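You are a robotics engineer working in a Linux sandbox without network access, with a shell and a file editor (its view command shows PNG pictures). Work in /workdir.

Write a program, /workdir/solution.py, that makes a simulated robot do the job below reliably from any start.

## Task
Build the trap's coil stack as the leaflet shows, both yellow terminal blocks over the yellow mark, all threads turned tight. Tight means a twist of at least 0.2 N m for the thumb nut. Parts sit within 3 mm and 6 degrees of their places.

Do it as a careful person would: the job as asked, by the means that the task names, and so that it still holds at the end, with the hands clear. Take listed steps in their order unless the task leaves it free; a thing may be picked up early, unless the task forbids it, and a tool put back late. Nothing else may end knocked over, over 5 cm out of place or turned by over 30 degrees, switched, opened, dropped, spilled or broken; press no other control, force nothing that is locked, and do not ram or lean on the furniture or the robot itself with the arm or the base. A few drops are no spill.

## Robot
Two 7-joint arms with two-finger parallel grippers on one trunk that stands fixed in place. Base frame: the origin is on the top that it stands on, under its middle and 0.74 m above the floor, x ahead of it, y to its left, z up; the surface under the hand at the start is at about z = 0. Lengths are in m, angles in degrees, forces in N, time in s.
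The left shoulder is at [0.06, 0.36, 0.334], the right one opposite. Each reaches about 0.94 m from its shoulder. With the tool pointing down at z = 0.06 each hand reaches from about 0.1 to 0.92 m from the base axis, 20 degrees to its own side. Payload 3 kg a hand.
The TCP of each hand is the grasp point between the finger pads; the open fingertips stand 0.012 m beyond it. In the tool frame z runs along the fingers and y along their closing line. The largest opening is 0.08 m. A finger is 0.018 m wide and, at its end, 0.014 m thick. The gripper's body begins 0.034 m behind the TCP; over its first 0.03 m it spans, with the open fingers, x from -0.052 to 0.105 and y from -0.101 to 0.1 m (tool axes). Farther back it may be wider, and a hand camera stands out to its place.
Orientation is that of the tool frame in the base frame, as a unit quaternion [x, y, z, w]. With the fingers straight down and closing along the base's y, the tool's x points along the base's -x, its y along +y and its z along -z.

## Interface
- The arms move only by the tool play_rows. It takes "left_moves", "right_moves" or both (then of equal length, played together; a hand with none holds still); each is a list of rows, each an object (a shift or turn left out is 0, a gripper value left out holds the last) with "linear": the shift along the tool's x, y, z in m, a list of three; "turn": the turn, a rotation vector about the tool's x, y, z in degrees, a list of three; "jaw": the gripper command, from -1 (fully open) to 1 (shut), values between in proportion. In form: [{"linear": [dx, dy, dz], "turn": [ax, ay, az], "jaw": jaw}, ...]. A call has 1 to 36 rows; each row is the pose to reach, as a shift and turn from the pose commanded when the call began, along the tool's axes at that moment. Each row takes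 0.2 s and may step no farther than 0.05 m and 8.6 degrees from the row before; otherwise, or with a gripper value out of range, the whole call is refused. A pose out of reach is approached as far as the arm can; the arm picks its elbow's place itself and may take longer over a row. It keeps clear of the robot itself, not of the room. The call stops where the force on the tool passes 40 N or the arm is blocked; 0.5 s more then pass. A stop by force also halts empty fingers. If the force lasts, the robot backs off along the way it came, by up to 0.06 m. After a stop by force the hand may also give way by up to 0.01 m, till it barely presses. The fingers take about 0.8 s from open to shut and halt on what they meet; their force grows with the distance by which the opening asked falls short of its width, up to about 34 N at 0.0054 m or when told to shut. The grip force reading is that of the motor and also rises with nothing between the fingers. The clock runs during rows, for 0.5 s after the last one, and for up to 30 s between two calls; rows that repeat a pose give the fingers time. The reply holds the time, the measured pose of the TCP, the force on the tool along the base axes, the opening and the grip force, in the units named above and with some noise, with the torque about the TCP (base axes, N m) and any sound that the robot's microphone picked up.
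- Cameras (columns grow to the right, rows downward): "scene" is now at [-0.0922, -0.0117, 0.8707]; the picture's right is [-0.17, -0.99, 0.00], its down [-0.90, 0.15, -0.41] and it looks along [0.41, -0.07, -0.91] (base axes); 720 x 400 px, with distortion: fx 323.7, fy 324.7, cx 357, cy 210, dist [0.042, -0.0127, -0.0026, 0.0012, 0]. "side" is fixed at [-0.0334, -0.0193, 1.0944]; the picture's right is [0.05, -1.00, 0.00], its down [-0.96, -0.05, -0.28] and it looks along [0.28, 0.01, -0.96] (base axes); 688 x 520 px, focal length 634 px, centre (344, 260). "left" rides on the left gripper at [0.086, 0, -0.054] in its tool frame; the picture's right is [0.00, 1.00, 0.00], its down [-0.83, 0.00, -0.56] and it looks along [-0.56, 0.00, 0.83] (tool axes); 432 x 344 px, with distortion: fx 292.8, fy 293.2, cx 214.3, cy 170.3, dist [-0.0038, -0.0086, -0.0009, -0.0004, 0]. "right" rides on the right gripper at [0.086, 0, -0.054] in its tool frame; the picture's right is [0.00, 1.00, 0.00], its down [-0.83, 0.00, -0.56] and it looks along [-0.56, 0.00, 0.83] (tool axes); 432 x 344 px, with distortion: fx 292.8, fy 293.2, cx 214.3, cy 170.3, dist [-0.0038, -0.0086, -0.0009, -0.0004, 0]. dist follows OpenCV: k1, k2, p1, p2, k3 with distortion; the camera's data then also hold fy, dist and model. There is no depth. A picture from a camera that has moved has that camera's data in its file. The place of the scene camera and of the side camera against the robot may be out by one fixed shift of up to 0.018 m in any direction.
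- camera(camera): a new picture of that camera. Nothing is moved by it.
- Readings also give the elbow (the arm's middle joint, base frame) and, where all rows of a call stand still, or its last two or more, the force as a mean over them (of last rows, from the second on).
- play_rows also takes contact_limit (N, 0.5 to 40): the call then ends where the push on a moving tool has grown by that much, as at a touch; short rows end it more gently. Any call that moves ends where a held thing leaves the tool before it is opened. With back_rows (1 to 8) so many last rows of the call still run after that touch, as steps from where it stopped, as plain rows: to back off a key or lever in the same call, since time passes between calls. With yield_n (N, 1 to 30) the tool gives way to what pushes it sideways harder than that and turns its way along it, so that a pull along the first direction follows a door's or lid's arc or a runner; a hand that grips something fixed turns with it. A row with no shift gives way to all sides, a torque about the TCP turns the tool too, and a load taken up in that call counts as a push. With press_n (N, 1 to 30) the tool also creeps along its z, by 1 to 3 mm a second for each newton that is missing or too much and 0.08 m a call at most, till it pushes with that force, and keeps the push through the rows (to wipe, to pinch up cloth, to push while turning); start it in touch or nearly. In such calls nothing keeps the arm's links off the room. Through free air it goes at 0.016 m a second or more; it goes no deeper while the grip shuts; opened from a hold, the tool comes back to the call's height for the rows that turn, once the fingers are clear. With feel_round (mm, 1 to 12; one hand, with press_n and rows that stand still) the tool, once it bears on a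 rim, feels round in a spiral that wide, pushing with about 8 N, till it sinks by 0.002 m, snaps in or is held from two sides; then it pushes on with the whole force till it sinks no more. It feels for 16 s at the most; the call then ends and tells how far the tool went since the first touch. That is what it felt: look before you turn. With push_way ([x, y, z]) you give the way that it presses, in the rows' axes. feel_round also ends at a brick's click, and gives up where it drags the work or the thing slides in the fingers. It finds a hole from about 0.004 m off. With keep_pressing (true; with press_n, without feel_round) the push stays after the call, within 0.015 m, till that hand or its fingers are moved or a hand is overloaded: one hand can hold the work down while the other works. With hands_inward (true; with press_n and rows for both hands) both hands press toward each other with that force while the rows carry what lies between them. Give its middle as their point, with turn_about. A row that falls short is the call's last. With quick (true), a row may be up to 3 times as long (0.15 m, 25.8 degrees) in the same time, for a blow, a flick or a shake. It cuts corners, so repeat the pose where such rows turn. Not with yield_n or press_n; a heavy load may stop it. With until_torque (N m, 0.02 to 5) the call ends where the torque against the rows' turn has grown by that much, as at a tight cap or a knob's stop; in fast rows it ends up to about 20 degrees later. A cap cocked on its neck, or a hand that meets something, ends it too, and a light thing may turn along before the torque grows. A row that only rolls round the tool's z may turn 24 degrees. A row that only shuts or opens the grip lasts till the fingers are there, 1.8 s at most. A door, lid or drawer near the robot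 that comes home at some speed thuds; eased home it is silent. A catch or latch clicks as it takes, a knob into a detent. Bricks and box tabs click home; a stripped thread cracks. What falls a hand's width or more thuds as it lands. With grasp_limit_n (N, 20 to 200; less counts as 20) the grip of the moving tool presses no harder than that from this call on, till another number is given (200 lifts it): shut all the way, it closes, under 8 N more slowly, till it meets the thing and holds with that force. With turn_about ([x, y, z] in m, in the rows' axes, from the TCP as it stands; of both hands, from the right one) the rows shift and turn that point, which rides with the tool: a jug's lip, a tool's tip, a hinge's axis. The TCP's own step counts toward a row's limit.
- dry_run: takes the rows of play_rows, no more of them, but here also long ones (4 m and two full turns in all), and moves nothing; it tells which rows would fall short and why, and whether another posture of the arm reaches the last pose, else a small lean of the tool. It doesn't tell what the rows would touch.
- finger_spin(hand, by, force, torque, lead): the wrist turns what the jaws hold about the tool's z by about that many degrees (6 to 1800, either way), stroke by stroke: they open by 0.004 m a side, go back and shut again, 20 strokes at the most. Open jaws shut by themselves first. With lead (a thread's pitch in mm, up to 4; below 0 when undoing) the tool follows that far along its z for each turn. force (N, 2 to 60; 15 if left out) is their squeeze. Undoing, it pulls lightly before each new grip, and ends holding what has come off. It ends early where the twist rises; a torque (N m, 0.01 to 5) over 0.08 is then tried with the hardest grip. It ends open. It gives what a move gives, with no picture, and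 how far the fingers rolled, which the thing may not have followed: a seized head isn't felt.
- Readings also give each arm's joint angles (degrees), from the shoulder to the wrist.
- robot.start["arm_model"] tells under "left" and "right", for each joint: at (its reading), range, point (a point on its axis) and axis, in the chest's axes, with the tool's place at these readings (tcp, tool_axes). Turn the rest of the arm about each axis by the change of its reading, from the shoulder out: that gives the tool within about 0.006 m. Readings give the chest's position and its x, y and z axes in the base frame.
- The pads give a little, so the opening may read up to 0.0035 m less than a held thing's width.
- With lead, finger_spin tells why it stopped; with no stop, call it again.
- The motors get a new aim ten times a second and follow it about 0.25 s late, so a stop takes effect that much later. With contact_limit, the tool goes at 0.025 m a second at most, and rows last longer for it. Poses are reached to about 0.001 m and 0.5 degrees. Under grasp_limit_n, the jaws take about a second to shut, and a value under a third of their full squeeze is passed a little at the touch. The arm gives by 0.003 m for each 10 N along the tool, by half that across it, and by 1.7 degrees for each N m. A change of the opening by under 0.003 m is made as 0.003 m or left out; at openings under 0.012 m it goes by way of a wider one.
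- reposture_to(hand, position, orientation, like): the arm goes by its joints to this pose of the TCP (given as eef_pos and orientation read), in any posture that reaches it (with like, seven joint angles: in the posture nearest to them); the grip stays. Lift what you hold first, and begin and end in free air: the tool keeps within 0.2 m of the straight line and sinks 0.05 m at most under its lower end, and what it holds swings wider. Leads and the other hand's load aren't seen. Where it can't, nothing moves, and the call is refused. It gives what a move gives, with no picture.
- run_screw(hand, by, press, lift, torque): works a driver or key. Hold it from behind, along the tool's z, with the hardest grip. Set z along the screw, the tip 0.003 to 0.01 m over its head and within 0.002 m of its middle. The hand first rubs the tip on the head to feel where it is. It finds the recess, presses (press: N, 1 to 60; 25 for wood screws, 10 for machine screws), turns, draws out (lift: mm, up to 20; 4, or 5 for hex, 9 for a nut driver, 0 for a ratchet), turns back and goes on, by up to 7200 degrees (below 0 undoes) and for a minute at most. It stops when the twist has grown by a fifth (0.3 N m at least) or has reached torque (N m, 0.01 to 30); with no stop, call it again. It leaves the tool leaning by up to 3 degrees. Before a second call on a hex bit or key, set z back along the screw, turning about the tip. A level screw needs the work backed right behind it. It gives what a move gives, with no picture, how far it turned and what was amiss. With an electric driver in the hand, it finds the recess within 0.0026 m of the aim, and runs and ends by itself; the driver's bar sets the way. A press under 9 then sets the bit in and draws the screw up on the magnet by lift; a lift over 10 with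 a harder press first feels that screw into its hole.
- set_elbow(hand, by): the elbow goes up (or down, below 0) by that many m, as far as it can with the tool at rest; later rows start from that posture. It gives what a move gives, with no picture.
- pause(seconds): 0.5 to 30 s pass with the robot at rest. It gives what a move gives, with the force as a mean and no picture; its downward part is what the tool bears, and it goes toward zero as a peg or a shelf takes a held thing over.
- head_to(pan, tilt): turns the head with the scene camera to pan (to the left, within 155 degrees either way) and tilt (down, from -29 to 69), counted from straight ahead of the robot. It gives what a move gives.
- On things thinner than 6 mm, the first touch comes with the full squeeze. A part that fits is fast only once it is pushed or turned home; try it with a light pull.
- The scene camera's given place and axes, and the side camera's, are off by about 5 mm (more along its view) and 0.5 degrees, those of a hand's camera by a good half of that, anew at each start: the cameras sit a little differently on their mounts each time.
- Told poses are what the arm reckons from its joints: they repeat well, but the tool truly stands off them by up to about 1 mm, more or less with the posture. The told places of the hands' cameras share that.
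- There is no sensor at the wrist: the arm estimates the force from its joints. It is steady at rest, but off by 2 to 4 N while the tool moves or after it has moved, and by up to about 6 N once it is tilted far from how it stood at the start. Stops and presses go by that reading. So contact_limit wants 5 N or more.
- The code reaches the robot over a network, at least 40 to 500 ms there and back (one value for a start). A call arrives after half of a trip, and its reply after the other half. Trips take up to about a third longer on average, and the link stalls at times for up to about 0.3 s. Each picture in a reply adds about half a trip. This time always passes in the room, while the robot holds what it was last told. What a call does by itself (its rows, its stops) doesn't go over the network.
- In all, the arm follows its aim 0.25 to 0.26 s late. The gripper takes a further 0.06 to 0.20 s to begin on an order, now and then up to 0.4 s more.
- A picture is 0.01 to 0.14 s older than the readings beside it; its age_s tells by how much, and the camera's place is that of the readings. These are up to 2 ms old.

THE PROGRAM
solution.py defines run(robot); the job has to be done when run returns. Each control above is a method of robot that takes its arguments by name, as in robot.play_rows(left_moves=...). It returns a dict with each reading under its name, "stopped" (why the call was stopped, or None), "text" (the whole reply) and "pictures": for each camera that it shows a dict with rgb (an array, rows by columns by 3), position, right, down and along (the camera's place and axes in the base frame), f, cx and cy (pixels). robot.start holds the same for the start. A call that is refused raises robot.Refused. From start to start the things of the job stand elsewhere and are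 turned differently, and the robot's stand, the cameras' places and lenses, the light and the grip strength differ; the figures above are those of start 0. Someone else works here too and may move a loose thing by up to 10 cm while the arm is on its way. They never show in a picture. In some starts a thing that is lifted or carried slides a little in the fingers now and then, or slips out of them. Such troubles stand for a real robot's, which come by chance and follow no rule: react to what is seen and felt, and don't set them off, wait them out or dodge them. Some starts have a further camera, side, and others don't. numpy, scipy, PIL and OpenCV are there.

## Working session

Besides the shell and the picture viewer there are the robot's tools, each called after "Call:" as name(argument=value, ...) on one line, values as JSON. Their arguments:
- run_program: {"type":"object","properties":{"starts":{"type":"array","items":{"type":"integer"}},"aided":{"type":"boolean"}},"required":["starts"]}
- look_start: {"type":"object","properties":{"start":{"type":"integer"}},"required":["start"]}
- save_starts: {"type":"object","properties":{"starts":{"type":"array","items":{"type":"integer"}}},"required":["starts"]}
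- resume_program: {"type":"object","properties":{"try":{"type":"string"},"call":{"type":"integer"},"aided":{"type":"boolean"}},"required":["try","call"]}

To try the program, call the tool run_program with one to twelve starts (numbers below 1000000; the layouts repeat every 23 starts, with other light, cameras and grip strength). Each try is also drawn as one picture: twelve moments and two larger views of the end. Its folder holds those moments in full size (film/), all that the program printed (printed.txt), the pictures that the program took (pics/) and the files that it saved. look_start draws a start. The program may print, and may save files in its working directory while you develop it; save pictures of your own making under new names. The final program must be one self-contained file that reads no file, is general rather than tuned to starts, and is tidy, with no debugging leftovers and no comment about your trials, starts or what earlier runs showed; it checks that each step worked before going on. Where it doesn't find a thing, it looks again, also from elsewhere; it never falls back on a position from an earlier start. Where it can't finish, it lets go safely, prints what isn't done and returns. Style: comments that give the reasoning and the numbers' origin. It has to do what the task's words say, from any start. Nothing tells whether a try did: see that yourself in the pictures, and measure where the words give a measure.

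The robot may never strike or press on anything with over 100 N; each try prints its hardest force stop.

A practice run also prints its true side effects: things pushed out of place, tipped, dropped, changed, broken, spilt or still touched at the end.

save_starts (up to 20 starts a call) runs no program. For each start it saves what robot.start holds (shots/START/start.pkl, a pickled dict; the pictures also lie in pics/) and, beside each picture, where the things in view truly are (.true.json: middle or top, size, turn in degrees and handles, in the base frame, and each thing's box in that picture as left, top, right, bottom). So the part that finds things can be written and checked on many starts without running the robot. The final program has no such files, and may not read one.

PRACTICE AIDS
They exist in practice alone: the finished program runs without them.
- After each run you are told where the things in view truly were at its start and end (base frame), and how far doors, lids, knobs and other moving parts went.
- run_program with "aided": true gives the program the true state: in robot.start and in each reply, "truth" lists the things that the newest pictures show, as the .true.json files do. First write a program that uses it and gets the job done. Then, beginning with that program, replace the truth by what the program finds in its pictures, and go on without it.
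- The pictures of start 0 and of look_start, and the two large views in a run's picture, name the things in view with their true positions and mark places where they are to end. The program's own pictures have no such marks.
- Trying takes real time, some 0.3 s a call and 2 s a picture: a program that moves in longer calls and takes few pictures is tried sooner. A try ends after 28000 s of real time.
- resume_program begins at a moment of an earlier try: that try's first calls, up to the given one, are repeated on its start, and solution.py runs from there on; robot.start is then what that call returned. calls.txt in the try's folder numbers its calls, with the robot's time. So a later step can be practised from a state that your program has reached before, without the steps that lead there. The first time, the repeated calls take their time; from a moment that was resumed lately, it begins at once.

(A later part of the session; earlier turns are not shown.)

```bash
cd /workdir; ls; wc -l src/*.py dev/*.py; cat build.sh; ls runs | tail -30
```

```text
build.sh
dev
pics
runs
shots
solution.py
src
start0
   103 src/00_head.py
   185 src/10_parts.py
   358 src/20_vision.py
   270 src/30_kin.py
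   122 src/40_arm.py
   240 src/50_bench.py
   396 src/60_job.py
    49 dev/base0.py
    23 dev/cal.py
    79 dev/dims.py
    26 dev/e1.py
    35 dev/e2.py
    47 dev/e3.py
    40 dev/e4.py
    30 dev/e5.py
    25 dev/e5base.py
    20 dev/e6.py
     5 dev/ed.py
    42 dev/fake.py
    24 dev/gen_tight.py
    36 dev/kin0.py
    44 dev/lib.py
    19 dev/mont.py
    33 dev/t_col.py
    49 dev/t_dims.py
     9 dev/t_grip.py
    24 dev/t_hard.py
    28 dev/t_leaf.py
    15 dev/t_leaf2.py
    12 dev/t_mat.py
    14 dev/t_miss.py
     9 dev/t_park.py
    25 dev/t_probe.py
    16 dev/t_probe2.py
    28 dev/t_probe3.py
    19 dev/t_probe4.py
    20 dev/t_probe5.py
     9 dev/t_prof.py
    31 dev/t_reach.py
    24 dev/t_regr.py
     9 dev/t_rows.py
    14 dev/t_scene.py
    36 dev/t_sight.py
    21 dev/t_tint.py
    29 dev/t_wall.py
     9 dev/truth.py
    17 dev/util.py
    54 dev/vis0.py
    72 dev/wrap.py
    35 dev/x_margin.py
    29 dev/x_probe.py
  2908 total
#!/bin/sh
# ./build.sh [extra dev files]  |  ./build.sh final
cd /workdir
if [ "$1" = final ]; then cat src/*.py > solution.py; else cat src/*.py dev/wrap.py "$@" > solution.py; fi
python -m py_compile solution.py && rm -rf __pycache__; wc -l solution.py
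012_start0
012_start2
012_start4
012_start8
013_start0
013_start1
013_start16
013_start19
013_start2
013_start3
013_start4
013_start8
014_start0
014_start1
014_start10
014_start11
014_start12
014_start13
014_start16
014_start4
014_start5
014_start6
014_start7
014_start9
015_start1
015_start12
015_start16
015_start20
015_start4
015_start9
```

```bash
cd /workdir; for f in src/*.py; do echo "#### $f"; done; cat src/0*.py src/1*.py 2>/dev/null | head -600
```

```text
#### src/00_head.py
#### src/10_parts.py
#### src/20_vision.py
#### src/30_kin.py
#### src/40_arm.py
#### src/50_bench.py
#### src/60_job.py
"""Builds the trap's coil stack on its four rods."""
import collections
import copy
import functools
import itertools
import math

import cv2
import numpy as np
from scipy.optimize import least_squares
from scipy.spatial.transform import Rotation

MM = 0.001


class Trouble(Exception):
    """A step did not work; the text says what was seen or felt."""


# ---------------------------------------------------------------- poses (4 x 4 matrices)

inv = np.linalg.inv


def frame(axes, origin=(0, 0, 0)):
    pose = np.eye(4)
    pose[:3, :3], pose[:3, 3] = axes, origin
    return pose


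def spin(axis, radians):
    """Rotation matrices about x, y or z, for one angle or an array of them."""
    k = "xyz".index(axis)
    i, j = (k + 1) % 3, (k + 2) % 3
    out = np.zeros(np.shape(radians) + (3, 3))
    out[..., i, i] = out[..., j, j] = np.cos(radians)
    out[..., j, i] = np.sin(radians)
    out[..., i, j] = -out[..., j, i]
    out[..., k, k] = 1
    return out


def shift(x=0.0, y=0.0, z=0.0):
    return frame(np.eye(3), (x, y, z))


def turn(axis, degrees):
    return frame(spin(axis, math.radians(degrees)))


def level(x, y, z, yaw):
    return shift(x, y, z) @ turn("z", yaw)


def nudge(six):
    """The pose for a shift (m) and a rotation vector (radians)."""
    return frame(cv2.Rodrigues(np.array(six[3:], float))[0], six[:3])


def offset(start, end):
    """The inverse of nudge: from start to end, in start's axes."""
    step = inv(start) @ end
    return np.r_[step[:3, 3], Rotation.from_matrix(step[:3, :3]).as_rotvec()]


def size_of(way):
    """An offset as one length, with its turn counted at 0.1 m from the axis."""
    return np.linalg.norm(way * [1, 1, 1, 0.1, 0.1, 0.1])


def raised(pose, height):
    return shift(z=height) @ pose


def at_height(pose, height):
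    return raised(pose, height - pose[2, 3])


def apply(pose, points):
    return points @ pose[:3, :3].T + pose[:3, 3]


def heading(pose):
    return math.degrees(math.atan2(pose[1, 0] - pose[0, 1], pose[0, 0] + pose[1, 1]))


def slant(pose):
    """Degrees between a pose's z axis and the upright."""
    return math.degrees(math.acos(min(1.0, max(-1.0, pose[2, 2]))))


def apart(a, b):
    """Level distance between two poses."""
    return math.hypot(*(a[:2, 3] - b[:2, 3]))


def wrap(degrees, period=360):
    return (degrees + period / 2) % period - period / 2


# Fingers down, closing along y, the hand's camera looking along x.
DOWN = turn("y", 180)


# ---------------------------------------------------------------- the parts
# Sizes are in mm and were measured from close pictures of the parts. Each part's frame lies in
# the middle of its underside, with x along its length; terminal blocks and the mark are at -y.

class Solid:
    """An upright box (size: length and width) or cylinder (size: radius), with holes in it."""

    def __init__(self, x, y, size, low, high, holes=()):
        self.edged = True
        self.round = np.isscalar(size)
        self.middle = np.array([x, y, (low + high) / 2]) * MM
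        self.half = np.array([*([size, size] if self.round else np.divide(size, 2)), (high - low) / 2]) * MM
        self.holes = holes

    def edges(self, eye, spacing):
        """Points along the edges that an eye may see, and the edges' directions there."""
        def line(a, b):
            length = np.linalg.norm(b - a)
            share = np.linspace(0, 1, 3 + int(length / spacing))[1:-1, None]
            return self.middle + a + share * (b - a), np.tile((b - a) / length, (len(share), 1))

        up = np.array([0, 0, self.half[2]])
        if self.round:
            radius = self.half[0]
            angle = np.linspace(0, 2 * np.pi, 10 + int(6 * radius / spacing), endpoint=False)
            ring = spin("z", angle)
            pieces = [(self.middle + ring[:, :, 0] * radius + end, ring[:, :, 1]) for end in (up, -up)]
            dx, dy = (eye - self.middle)[:2]
            grazing = math.acos(radius / max(math.hypot(dx, dy), radius))
            posts = spin("z", math.atan2(dy, dx) + np.array([grazing, -grazing]))[:, :, 0] * radius
        else:
            posts = np.array([(1, 1, 0), (-1, 1, 0), (-1, -1, 0), (1, -1, 0)]) * self.half
            pieces = [line(posts[k - 1] + end, posts[k] + end) for k in range(4) for end in (up, -up)]
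        return pieces + [line(post - up, post + up) for post in posts]

    def crossing(self, points, ways):
        """How far along each ray it enters and leaves this solid."""
        points = points - self.middle
        ways = np.where(np.abs(ways) < 1e-9, 1e-9, ways)
        enter = (-np.sign(ways) * self.half - points) / ways
        leave = (np.sign(ways) * self.half - points) / ways
        if self.round:
            a, b = (ways[:, :2] ** 2).sum(1), (points * ways)[:, :2].sum(1)
            root = np.sqrt(np.maximum(b * b - a * ((points[:, :2] ** 2).sum(1) - self.half[0] ** 2), 0))
            enter[:, :2], leave[:, :2] = ((-b - root) / a)[:, None], ((-b + root) / a)[:, None]
        return enter.max(1), leave.min(1)

    def hides(self, points, eye):
        ways = eye - points
        ways /= np.linalg.norm(ways, axis=1)[:, None]
        enter, leave = self.crossing(points, ways)
        enter = np.maximum(enter, 0)
        hidden = leave - enter > 0.3 * MM
        for hole in self.holes:
            first, last = hole.crossing(points, ways)
            hidden &= (first > enter + 0.1 * MM) | (last < leave - 0.1 * MM)
        return hidden

    def screen(self, place):
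        """A copy at a place that only hides things, 1 mm larger since parts have that much play."""
        other = copy.copy(self)
        other.middle, other.half, other.holes, other.edged = apply(place, self.middle), self.half + MM, (), False
        return other

    def corners(self):
        return self.middle + np.array(list(itertools.product((-1, 1), repeat=3))) * self.half


def outline(solids, eye, spacing):
    """The points on the edges of these solids that the eye does see, and their directions."""
    pieces = [piece for solid in solids if solid.edged
              for each in (solid, *solid.holes) for piece in each.edges(eye, spacing)]
    points, ways = (np.vstack(part) for part in zip(*pieces))
    seen = ~np.any([solid.hides(points, eye) for solid in solids], axis=0)
    return points[seen], ways[seen]


RODS = [(47, 36), (-47, 36), (-47, -36), (47, -36)]
BASE_TOP, ROD_TOP = 14, 108


def tube(x, y, outer, inner, low, high):
    return Solid(x, y, outer, low, high, [Solid(x, y, inner, low, high)])


def plate(hole, middle_hole):
    holes = [Solid(x, y, hole, 0, 5) for x, y in RODS] + [Solid(0, 0, middle_hole, 0, 5)]
    return Solid(0, 0, (118, 96), 0, 5, holes)


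class Kind:
    """One kind of part.

    solids: its shape; the first of them gives the outline by which it is searched for.
    tint: its colour against the mat round it, as (log R/G, log B/G, log G), and the spread of that.
    period: the turn (degrees) after which it looks the same; 0 for a round part.
    grip: the hand's turns against the part, the width that the jaws read on it (mm), and the
        height on the part (mm) down to which the fingertips go.
    yellow: where its terminal block or mark is."""

    def __init__(self, name, solids, tint, spread, period, grip=((), 0, 0), count=1, yellow=None):
        self.name, self.solids, self.period, self.count, self.yellow = name, solids, period, count, yellow
        self.tint, self.spread = np.array(tint), np.array(spread)
        self.hand_turns, self.width, self.tips = grip[0], grip[1] * MM, grip[2] * MM
        self.opening = min(self.width + 15 * MM, 0.08)
        self.corners = np.vstack([solid.corners() for solid in solids])
        self.half = np.abs(self.corners).max(0) * [1, 1, 0.5]
        self.radius = math.hypot(*self.half[:2]) if period else self.half[0]
        self.small = self.radius < 0.05
        first = solids[0]
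        # The ways in which it may rest: the pose, the outline's half sizes and the outline's height.
        self.rests = [(np.eye(4), first.half[:1 if first.round else 2], first.middle[2] + first.half[2])]


ANY_TURN = range(0, 360, 15)
# The base plate's rim is bevelled, so its outline lies 2 mm under its top; the rods' tips taper.
BASE = Kind("base", [Solid(0, 0, (180, 150), 0, BASE_TOP - 2), Solid(0, -59, (34, 12), BASE_TOP, BASE_TOP + 0.1),
                     *(Solid(x, y, 2.9, BASE_TOP, ROD_TOP - 3.5) for x, y in RODS)],
            (0.15, 0.35, 0.3), (0.15, 0.45, 0.9), 360, yellow=(0, -59, BASE_TOP))
# A coil is taken across its winding, between the bosses and clear of the terminal block.
COIL = [plate(4.1, 21), tube(0, 0, 37.5, 21, 5, 20), tube(0, 0, 36.2, 21, 20, 22), tube(0, 0, 25.5, 21, 22, 22.1),
        Solid(0, -43.3, (26, 8.4), 5, 16.5), *(tube(x, y, 6.9, 4.1, 5, 22) for x, y in RODS)]
COIL_GRIP = ((90, 270, 78, 102, 258, 282), 74, 6.5)
RED = Kind("red coil", COIL, (1.2, 0.05, -0.8), (0.45, 0.5, 0.7), 360, COIL_GRIP, yellow=(0, -44, 16))
BLUE = Kind("blue coil", COIL, (-0.18, 0.72, -0.45), (0.22, 0.3, 0.6), 360, COIL_GRIP, yellow=(0, -44, 16))
CRADLE = Kind("cell cradle", [plate(3.5, 7.8), Solid(0, 0, (79.4, 31.5), 5, 16, [Solid(0, 0, (72, 24.5), 5, 16)])],
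              (0.37, -0.1, 0.1), (0.12, 0.17, 0.5), 180, ((0, 180), 31, 6.5))
CLAMP = Kind("clamp plate", [plate(3.7, 16), tube(0, 0, 20.3, 16, 5, 19.5)],
             (0.22, 0.15, -0.75), (0.16, 0.32, 0.45), 180, (ANY_TURN, 40, 6.5))
# The cell is 70 mm long with its chamfered caps. It is held above the 11 mm that go into the pocket.
CELL = Kind("glass cell", [Solid(0, 0, (58, 22), 0, 22), *(Solid(x, 0, (5.2, 20.4), 0, 22) for x in (-31.6, 31.6))],
            (0.13, 0.3, 0.3), (0.1, 0.25, 0.55), 180, ((0, 180), 21.5, 12.5))
# A sleeve is held by its top, since the rod comes through it toward the palm.
SLEEVE = Kind("spacer sleeve", [tube(0, 0, 8, 3.9, 0, 27.6)], (0.2, 0.15, 0.25), (0.1, 0.15, 0.55), 0,
              (ANY_TURN, 15, 18.5), count=4)
SLEEVE.rests.append((shift(-0.014, 0, 0.008) @ turn("y", 90), np.array([0.014, 0.008]), 0.008))
NUT = Kind("thumb nut", [tube(0, 0, 12.5, 3.1, 5, 15), tube(0, 0, 7.7, 3.1, 0, 5)],
           (0.42, -0.5, 0.1), (0.18, 0.3, 0.7), 0, (ANY_TURN, 25, 4), count=4)
NUT.rests += [(shift(-0.01, 0, 0.0125) @ turn("y", 90), np.array([0.005, 0.0125]), 0.0125),
              (shift(z=0.015) @ turn("y", 180), np.array([0.0125]), 0.01)]
KINDS = [RED, BLUE, CRADLE, CLAMP, CELL, NUT, SLEEVE]  # the large ones first

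# The leaflet's steps 2 to 8: each part and its place on the base.
STEPS = ([(RED, shift(z=0.014)), (CRADLE, shift(z=0.036)), (CELL, shift(z=0.041))]
         + [(SLEEVE, shift(x * MM, y * MM, 0.041)) for x, y in RODS]
         + [(BLUE, shift(z=0.069)), (CLAMP, shift(z=0.091))]
         + [(NUT, shift(x * MM, y * MM, 0.096)) for x, y in RODS[::2] + RODS[1::2]])  # crosswise

# The leaflet itself: a board that leans back by 30 degrees from its lower edge.
LEAFLET = [Solid(0, 151.5, (420, 303), -1, 0)]
LEAFLET_LEAN = turn("x", 60)


class Thing:
    """A part and where it is. Of a sighting, share tells how many edges fit and merit how sure it is."""

    def __init__(self, kind, pose, share=0.0, merit=0.0):
        self.kind, self.pose, self.share, self.merit = kind, pose, share, merit

    def middle(self):
        return self.pose @ shift(z=self.kind.half[2])

    def holds(self, other):
        """Whether the other's middle lies within this part's outline."""
        return (np.abs(offset(self.middle(), other.middle())[:2]) < self.kind.half[:2] + 2 * MM).all()

    def upright(self):
        return slant(self.pose) < 45

    def lying(self):
        return 45 <= slant(self.pose) < 135

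    def lowest(self):
        """The height of its lowest point."""
        up = np.abs(self.pose[2, :3])
        return min(apply(self.pose, solid.middle)[2] - solid.half[2] * up[2]
                   - (solid.half[0] * math.hypot(*up[:2]) if solid.round else solid.half[:2] @ up[:2])
                   for solid in self.kind.solids)

    def footing(self):
        """The level pose under its middle, with x along its length."""
        along = self.pose[:, 2 if self.lying() else 0]
        return level(*self.middle()[:2, 3], self.lowest(), math.degrees(math.atan2(along[1], along[0])))
```

```bash
cd /workdir; cat src/20_vision.py
```

```text
# ---------------------------------------------------------------- seeing

NEAREST = 0.01  # what is nearer to a camera than this is out of its view


def sample(image, pixels):
    """The image's values at these pixel places (any leading shape)."""
    flat = pixels.astype(np.float32).reshape(len(pixels), -1, 2)
    values = cv2.remap(image, flat, None, cv2.INTER_LINEAR, borderMode=cv2.BORDER_REPLICATE)
    return values.reshape(pixels.shape[:-1] + image.shape[2:])


def blur(image, sigma):
    return cv2.GaussianBlur(image, (0, 0), sigma)


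def edge_field(image, faint):
    """Each pixel's edge as a vector of twice its direction, near 1 long wherever it is not faint.

    So an edge counts the same whatever its contrast and whichever side is the brighter."""
    dx, dy = (cv2.Sobel(image, cv2.CV_32F, *order, scale=1 / 8) for order in ((1, 0), (0, 1)))
    field = np.dstack([(dx * dx - dy * dy).sum(2), 2 * (dx * dy).sum(2)])
    return field / ((dx * dx + dy * dy).sum(2) + faint ** 2)[..., None]


class View:
    """A picture and its camera. mount is the error in the camera's told place, once known."""

    def __init__(self, picture, mount=np.eye(4)):
        self.image = blur(picture["rgb"].astype(np.float32), 0.6)
        self.size = np.array(self.image.shape[1::-1])
        self.focal = np.array([picture["f"], picture.get("fy", picture["f"])])
        self.centre = np.array([picture["cx"], picture["cy"]])
        self.lens = np.array(picture.get("dist", np.zeros(5)), float)
        axes = np.stack([picture[name] for name in ("right", "down", "along")], 1)
        self.told = frame(Rotation.from_matrix(axes).as_matrix(), picture["position"])
        self.pose = self.told @ mount
        self.open = np.zeros(self.image.shape[:2], np.float32)  # 1 where nothing known is in the way
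        self.open[3:-3, 3:-3] = 1
        self.logs = np.log(self.image + 4)
        self.colour = self.logs @ np.array([[1, 0, 0], [-1, -1, 1], [0, 1, 0]], np.float32)

    def pixels(self, points):
        """Where points given in the camera's own frame show (OpenCV's lens model, kept to where it holds)."""
        plain = points[..., :2] / np.maximum(points[..., 2:], NEAREST)
        x, y = np.moveaxis(np.clip(plain, -1.3, 1.3), -1, 0)
        k1, k2, p1, p2, k3 = self.lens
        r2 = x * x + y * y
        k = r2 * (k1 + r2 * (k2 + r2 * k3))
        bent = np.stack([x * k + 2 * p1 * x * y + p2 * (r2 + 2 * x * x),
                         y * k + 2 * p2 * x * y + p1 * (r2 + 2 * y * y)], -1)
        return (plain + bent) * self.focal + self.centre

    def project(self, points):
        return self.pixels(apply(inv(self.pose), points))

    def on_plane(self, pixels, height):
        """Where these pixels meet a level plane."""
        matrix = np.array([[self.focal[0], 0, self.centre[0]], [0, self.focal[1], self.centre[1]], [0, 0, 1]])
        rays = cv2.undistortPoints(np.array(pixels, float).reshape(-1, 1, 2), matrix, self.lens)[:, 0]
        rays = np.c_[rays, np.ones(len(rays))] @ self.pose[:3, :3].T
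        return self.pose[:3, 3] + rays * (height - self.pose[2, 3]) / np.minimum(rays[:, 2:], -1e-3)

    def shows(self, points):
        return sample(self.open, self.project(points)) > 0.99

    def patch(self, corners):
        """The pixels behind which the convex thing with these corners lies; it may reach past the camera."""
        points = apply(inv(self.pose), corners)
        front, back = points[points[:, 2] > NEAREST], points[points[:, 2] <= NEAREST]
        cuts = [a + (b - a) * (NEAREST - a[2]) / (b[2] - a[2]) for a in front for b in back]
        mask = np.zeros(self.open.shape, np.uint8)
        if len(front):
            hull = cv2.convexHull(self.pixels(np.vstack([front, *cuts])).round().astype(np.int32))
            cv2.fillConvexPoly(mask, hull, 1)
        return mask > 0

    def cover(self, corners):
        self.open[cv2.dilate(self.patch(corners).astype(np.uint8), np.ones((5, 5))) > 0] = 0

    def keep_to(self, wanted):
        """Leaves out the pixels that look at places on the table which are not wanted."""
        coarse = np.dstack(np.meshgrid(*(np.arange(2, length, 4) for length in self.size)))
        keep = wanted(self.on_plane(coarse, 0.01)).reshape(coarse.shape[:2]).astype(np.float32)
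        self.open *= cv2.resize(keep, tuple(self.size), interpolation=cv2.INTER_NEAREST)

    def mat(self):
        """1 on the mat: the greenest of what shows, and all that joins on to it without an edge.

        Glare and shadow change the mat's colour as much as a part does, but softly."""
        red, blue, _ = np.moveaxis(blur(self.colour, 1.0), 2, 0)
        purple = np.where(np.abs(blue) < 0.55, red + 0.25 * blue, 1)
        green = purple < np.percentile(purple[self.open > 0], 5) + 0.15
        rough = np.linalg.norm(blur(self.logs, 1.2) - blur(self.logs, 2.5), axis=2)
        smooth = ((rough < 0.008 + 2.5 * np.median(rough)) * self.open).astype(np.uint8)
        _, patches = cv2.connectedComponents(cv2.morphologyEx(cv2.erode(smooth, np.ones((3, 3))), cv2.MORPH_OPEN, np.ones((7, 7))))
        greenness = np.bincount(patches.ravel(), green.ravel()) / np.bincount(patches.ravel())
        return (green | ((greenness > 0.1)[patches] & (patches > 0))).astype(np.float32)

    def tints(self):
        """Each pixel's colour less that of the mat round it, which takes out the light's colour."""
        weight = cv2.erode(self.mat * self.open, np.ones((5, 5)))[..., None]
        small = cv2.resize(np.dstack([self.colour * weight, weight]), None, fx=1 / 8, fy=1 / 8,
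                           interpolation=cv2.INTER_AREA)
        small = blur(small, 2) + 0.02 * blur(small, 8) + 1e-4 * small.mean((0, 1))
        return self.colour - cv2.resize(small[..., :3] / (small[..., 3:] + 1e-12), tuple(self.size))

    def strange(self):
        """From 0 on the mat to 1 on other things. Brightness counts least, because of shadows."""
        return np.clip(np.linalg.norm(self.tints * np.float32([16, 7, 2.5]), axis=2) - 1, 0, 1)

    def edges_near(self, pose, solids, window):
        """For points on a shape's edges, the picture's strongest edge within a window (pixels).

        Gives the points, where their edges are, the normals there, and which have an edge at all.
        The pose is that of the shape in the camera's frame."""
        eye = inv(pose)[:3, 3]
        points, ways = outline(solids, eye, 7 * np.linalg.norm(eye) / self.focal[0])
        at = self.pixels(apply(pose, points))
        along = self.pixels(apply(pose, points + ways * 1e-4)) - at
        length = np.linalg.norm(along, axis=1)
        usable = (sample(self.open, at) > 0.99) & (length > 0.3 * np.median(length))  # not seen end-on
        if not usable.any():
            return points[usable], at[usable], at[usable], usable[usable]
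        points, at, along = points[usable], at[usable], (along / (length[:, None] + 1e-12))[usable]
        normal = along[:, ::-1] * [1, -1]
        steps = np.arange(-window - 1, window + 1.01, 0.25)
        lines = at[:, None] + steps[:, None] * normal[:, None]
        profile = sum(sample(self.image, lines + k * along[:, None]) for k in (-1, 0, 1)) / 3
        slope, steps = np.linalg.norm(profile[:, 4:] - profile[:, :-4], axis=2), steps[2:-2]
        peak = (slope[:, 1:-1] >= slope[:, 2:]) & (slope[:, 1:-1] >= slope[:, :-2])
        merit = peak * slope[:, 1:-1] * np.exp(-(steps[1:-1] / window) ** 2)
        rows, best = np.arange(len(points)), merit.argmax(1) + 1
        before, top, after = (slope[rows, best + k] for k in (-1, 0, 1))
        place = steps[best] + 0.125 * (before - after) / np.minimum(before - 2 * top + after, -1e-6)
        clear = peak.any(1) & (top > 1.5 + 0.03 * profile.mean((1, 2)))  # above the picture's grain
        return points, at + place[:, None] * normal, normal, clear


def fit(views, solids, placing, spread, window):
    """Finds the numbers for which a shape's edges lie best on the edges in the pictures.

    placing(numbers, view) is the shape's pose in that camera's frame; the numbers are expected
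    to be 0, give or take spread. Gives them, and the share of edge points that then have an edge
    within a pixel."""
    spread = np.array(spread, float)
    numbers = np.zeros(len(spread))
    for width in np.geomspace(max(window, 2), 1.5, 6):
        matches = [view.edges_near(placing(numbers, view), solids, width) for view in views]
        clear = np.concatenate([match[3] for match in matches])
        if clear.sum() < 8:
            return numbers, 0.0

        def misses(trial):
            return np.concatenate([((view.pixels(apply(placing(trial, view), points)) - at) * normal).sum(1)
                                   for view, (points, at, normal, _) in zip(views, matches)])[clear]

        miss = misses(numbers)
        slopes = np.stack([(misses(numbers + step) - miss) / 0.01 for step in np.diag(spread) * 0.01], 1)
        change = np.zeros(len(spread))
        for _ in range(5):  # least squares with Cauchy weights, so that stray edges count little
            weight = 1 / (1 + ((miss + slopes @ change) / (width / 3)) ** 2) / (width / 2) ** 2
            change = -np.linalg.solve(slopes.T * weight @ slopes + np.eye(len(spread)),
                                      slopes.T * weight @ miss + numbers / spread)
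        numbers = numbers + change * spread
    return numbers, (np.abs(misses(numbers)) < 1).sum() / len(clear)


def spreads(x, y, z, about_x, about_y, about_z):
    """Spreads for fit, from mm and degrees."""
    return np.r_[np.array([x, y, z]) * MM, np.radians([about_x, about_y, about_z])] + 1e-6


def refine(view, solids, pose, spread, leeway, axes=None):
    """The pose near the given one that suits the picture, and the share of its edges that were found.

    Edges are sought up to leeway (m) away. The spreads count in the frame axes, or in the pose's own."""
    axes = pose if axes is None else axes
    before, after = inv(view.pose) @ axes, inv(axes) @ pose
    window = leeway * view.focal[0] / np.linalg.norm((before @ after)[:3, 3])
    numbers, share = fit([view], solids, lambda six, _: before @ nudge(six) @ after, spread, window)
    return axes @ nudge(numbers) @ after, share


def search(view, alike, half, height):
    """Level poses at which an outline (half sizes; one for a circle) of a part's colour shows, best first.

    The picture is redrawn from above on the outline's plane, and there the outline is tried at
    every place and turn: edges along it, the colour inside it and not round it."""
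    cell = float(max(max(half) / 22, (view.pose[2, 3] - height) / view.focal[0], 0.8 * MM))
    border = view.on_plane(np.array(list(itertools.product((0, 0.5, 1), repeat=2))) * view.size, height)[:, :2]
    reach = 1.8 * view.pose[2, 3]  # up to 60 degrees aslant
    low, high = np.clip([border.min(0), border.max(0)], view.pose[:2, 3] - reach, view.pose[:2, 3] + reach)
    margin = int(1.15 * np.linalg.norm(half) / cell) + 6
    xs, ys = (np.arange(a - margin * cell, b + margin * cell, cell) for a, b in zip(low, high))
    pixels = view.project(np.dstack([*np.meshgrid(xs, ys), np.full((len(ys), len(xs)), height)]))
    shown = sample(view.open, pixels)
    tinted = sample(alike, pixels) * shown
    # Only where there is some of the colour is the costly part done.
    some = cv2.blur(tinted, (int(1.6 * min(half) / cell),) * 2) > 0.15
    _, _, boxes, _ = cv2.connectedComponentsWithStats(cv2.dilate(some.astype(np.uint8), np.ones((5, 5))))
    grid = np.dstack(np.meshgrid(*[np.arange(-margin, margin + 1) * cell] * 2))
    yaws = np.arange(0, 180, math.degrees(2.5 * cell / max(half))) if len(half) == 2 else [0]
    stencils = [stencil(grid @ spin("z", math.radians(yaw))[:2, :2], half, cell, yaw) for yaw in yaws]
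    found = []
    for left, top, width, depth, _ in boxes[1:]:
        left, top = max(left - margin, 0), max(top - margin, 0)
        area = np.s_[top:top + depth + 2 * margin, left:left + width + 2 * margin]
        if min(shown[area].shape) <= 2 * margin:
            continue
        layers = np.dstack([edge_field(sample(view.logs, pixels[area]), 0.03) * shown[area][..., None], tinted[area]])
        scores = np.array([cv2.matchTemplate(layers, each, cv2.TM_CCORR) for each in stencils])
        best = scores.max(0)
        peaks = (best == cv2.dilate(best, np.ones((9, 9)))) & (best > 0.5)
        for row, column in np.argwhere(peaks):
            pose = level(xs[left + margin + column], ys[top + margin + row], 0, yaws[scores[:, row, column].argmax()])
            found.append((best[row, column], pose))
    return [pose for _, pose in sorted(found, key=lambda each: -each[0])]


def stencil(grid, half, cell, yaw):
    """Weights for edge_field and likeness that score about 2 on a perfect outline."""
    if len(half) == 1:
        outside, facing = np.linalg.norm(grid, axis=2) - half[0], np.arctan2(grid[..., 1], grid[..., 0])
    else:
        beyond = np.abs(grid) - half
        outside, facing = beyond.max(2), beyond.argmax(2) * np.pi / 2 + math.radians(yaw)
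    rim = np.exp(-(outside / (1.2 * cell)) ** 2)
    inside = (outside < 0) & (outside > -0.5 * min(half))
    around = (outside > 2 * cell) & (outside < 6 * cell)
    return np.dstack([np.cos(2 * facing) * rim / rim.sum(), np.sin(2 * facing) * rim / rim.sum(),
                      inside / inside.sum() - 0.7 * around / around.sum()]).astype(np.float32)


def likeness(view, kind, lenient):
    """From 0 to 1, how well each pixel's colour suits the kind.

    Small parts are of metal or glass and mirror what is round them. So from close by, where
    their shape tells enough, it pays to be lenient: any colour but the mat's counts for something."""
    suits = np.exp(-(((view.tints - kind.tint) / kind.spread) ** 2).sum(2) / 4)
    least = 0.45 if lenient else 0
    return ((least + (1 - least) * suits) * view.strange).astype(np.float32)


def resemblance(view, kind, pose, alike, amiss):
    """From 0 to 1: the part's colour shows on it, nothing amiss round it, and enough of it is in view."""
    eye = apply(inv(pose), view.pose[:3, 3])
    rim = view.project(apply(pose, outline(kind.solids, eye, 0.004)[0]))
    margin = 3 + 0.1 * np.ptp(rim, axis=0).max()
    pixels = np.dstack(np.meshgrid(*np.linspace(rim.min(0) - margin, rim.max(0) + margin, 48).T))
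    behind = apply(inv(pose), view.on_plane(pixels, -0.03))
    hit = np.array([solid.hides(behind, eye).reshape(48, 48) for solid in kind.solids])
    shown, body = sample(view.open, pixels) > 0.99, hit.any(0)
    wide, narrow = (cv2.dilate(body.astype(np.uint8), np.ones((size, size))) for size in (9, 3))
    own, around = hit[0] & ~hit[1:].any(0) & shown, (wide > narrow) & shown
    if own.sum() < 10 or around.sum() < 10 or shown[body].mean() < 0.65:
        return 0.0
    return sample(alike, pixels)[own].mean() * (1 - sample(amiss, pixels)[around].mean())


def best_fit(view, kind, starts, spread, leeways, axes=None):
    """The best of several fits, each from another pose or with another leeway."""
    return max((refine(view, kind.solids, start, spread, leeway, axes) for start in starts for leeway in leeways),
               key=lambda each: each[1])


def right_way_round(view, kind, pose):
    """An outline leaves two turns, and the yellow patch tells them apart. Gives None if it does not."""
    turns = [pose, pose @ turn("z", 180)]
    patch = (np.array(kind.yellow) + np.outer(range(-8, 9, 2), (1, 0, 0))) * MM
    spots = np.array([apply(each, patch) for each in turns])
    yellowness = np.median(-sample(view.tints, view.project(spots))[..., 1], 1)
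    yellowness[view.shows(spots).mean(1) < 0.7] = 0.25  # out of sight: between yes and no
    return turns[yellowness.argmax()] if abs(yellowness[0] - yellowness[1]) > 0.15 else None


def candidates(view, kind, toppled=False):
    """Where a part of this kind may lie on the table; with toppled, also on its side or its head."""
    alike = likeness(view, kind, lenient=kind.small and view.pose[2, 3] < 0.22)
    for rest, half, height in kind.rests if toppled else kind.rests[:1]:
        for footing in search(view, alike, half, height)[:kind.count + 2]:
            footing = right_way_round(view, kind, footing) if kind.yellow else footing
            if footing is not None:
                pose, share = best_fit(view, kind, [footing @ rest], spreads(4, 4, 0, 0, 0, 5 * (len(half) - 1)),
                                       [3 * MM] if kind.small else [3 * MM, 7 * MM], footing)
                # From aslant a toppled part looks much like a standing one, which is the likelier.
                odds = 1 if slant(rest) < 45 else 0.85
                yield Thing(kind, pose, share, odds * share * resemblance(view, kind, pose, alike, view.strange))


def perched(view, kind):
    """Where a dropped part may have come to rest on other things, at any height up to the rods' tips.

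    Its size in the picture tells how high it is. A long part may lean, so its fit starts from many leans."""
    alike = likeness(view, kind, lenient=False)
    leans = [turn("z", way) @ turn("x", lean) @ turn("z", -way)
             for lean, ways in ((0, 1), (11, 6), (24, 10)) for way in np.arange(ways) * 360 / ways]
    spread = spreads(10, 10, 12, *[8 if kind.period else 1] * 2, 5)
    for floor, (rest, half, height) in itertools.product((0.01, 0.04, 0.07, 0.1), kind.rests):
        for footing in search(view, alike, half, floor + height)[:4 if kind.small else 1]:
            footing = raised(footing, floor)
            starts = [footing @ lean @ rest for lean in (leans if kind.period else leans[:1])]
            pose, _ = best_fit(view, kind, starts, spread, [0.1 * kind.radius + 2 * MM], footing)
            pose = right_way_round(view, kind, pose) if kind.yellow else pose
            if pose is not None:
                pose, share = refine(view, kind.solids, pose, spread, 2.5 * MM, footing)
                if share > 0.5:
                    yield Thing(kind, pose, share, 0.75 * share * resemblance(view, kind, pose, alike, alike / 2))


def sightings(view, things, expected=()):
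    """Those candidates that are real. Where they overlap, plates win, and then merit.

    Odd light can spoil a part's colour, so where one is expected its edges are enough."""
    found, taken = [], np.zeros(view.open.shape, bool)
    for thing in sorted(things, key=lambda each: (each.kind.small and each.lowest() < 3 * MM, -each.merit)):
        due = any(each.kind is thing.kind and apart(each.pose, thing.pose) < 0.015 for each in expected)
        if thing.merit > 0.22 or due and thing.merit > 0.05 and thing.share > 0.6:
            patch = view.patch(apply(thing.pose, thing.kind.solids[0].corners()))
            if taken[patch].mean() < 0.25:
                found.append(thing)
                taken |= patch
    return found


def find_leaflet(view):
    """The level pose of the leaflet's lower edge, or None.

    Every place and turn before the robot is tried: the board's outline has to lie on edges,
    with mat in front of it and none on it."""
    field, mat = blur(edge_field(view.logs, 0.04), 2.5), blur(view.mat, 2)
    points, ways = outline(LEAFLET, np.array([0, 0.16, 1]), 0.035)
    points, ahead = apply(LEAFLET_LEAN, points), apply(LEAFLET_LEAN, points + ways * 0.01)
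    across = np.linspace(-0.2, 0.2, 9)
    before = np.c_[across, np.full(9, -0.02), np.zeros(9)]
    board = apply(LEAFLET_LEAN, np.array([(x, y, 0) for x in across for y in (0.02, 0.1)]))
    places = np.array(list(itertools.product(np.arange(0.2, 0.75, 0.01), np.arange(-0.45, 0.45, 0.012), [0])))
    best = (-1, None)
    for yaw in range(-155, -24, 2):
        def seen(where, some):
            return view.project(where[:, None] + apply(turn("z", yaw), some))

        likely = places[sample(mat, seen(places, before)).mean(1) - sample(mat, seen(places, board)).mean(1) > 0.6]
        if len(likely):
            at = seen(likely, points)
            dx, dy = np.moveaxis(seen(likely, ahead) - at, 2, 0)
            facing = 2 * np.arctan2(dx, -dy)
            score = (sample(field, at) * np.dstack([np.cos(facing), np.sin(facing)])).sum(2).mean(1)
            best = max(best, (score.max(), level(*likely[score.argmax()], yaw)), key=lambda each: each[0])
    if best[1] is None:
        return None
    pose, share = refine(view, LEAFLET, best[1] @ LEAFLET_LEAN, spreads(15, 15, 5, 1.5, 0.5, 3), 0.02, best[1])
    edge = pose @ inv(LEAFLET_LEAN)
    return level(*edge[:2, 3], 0, heading(edge)) if share > 0.45 else None
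```

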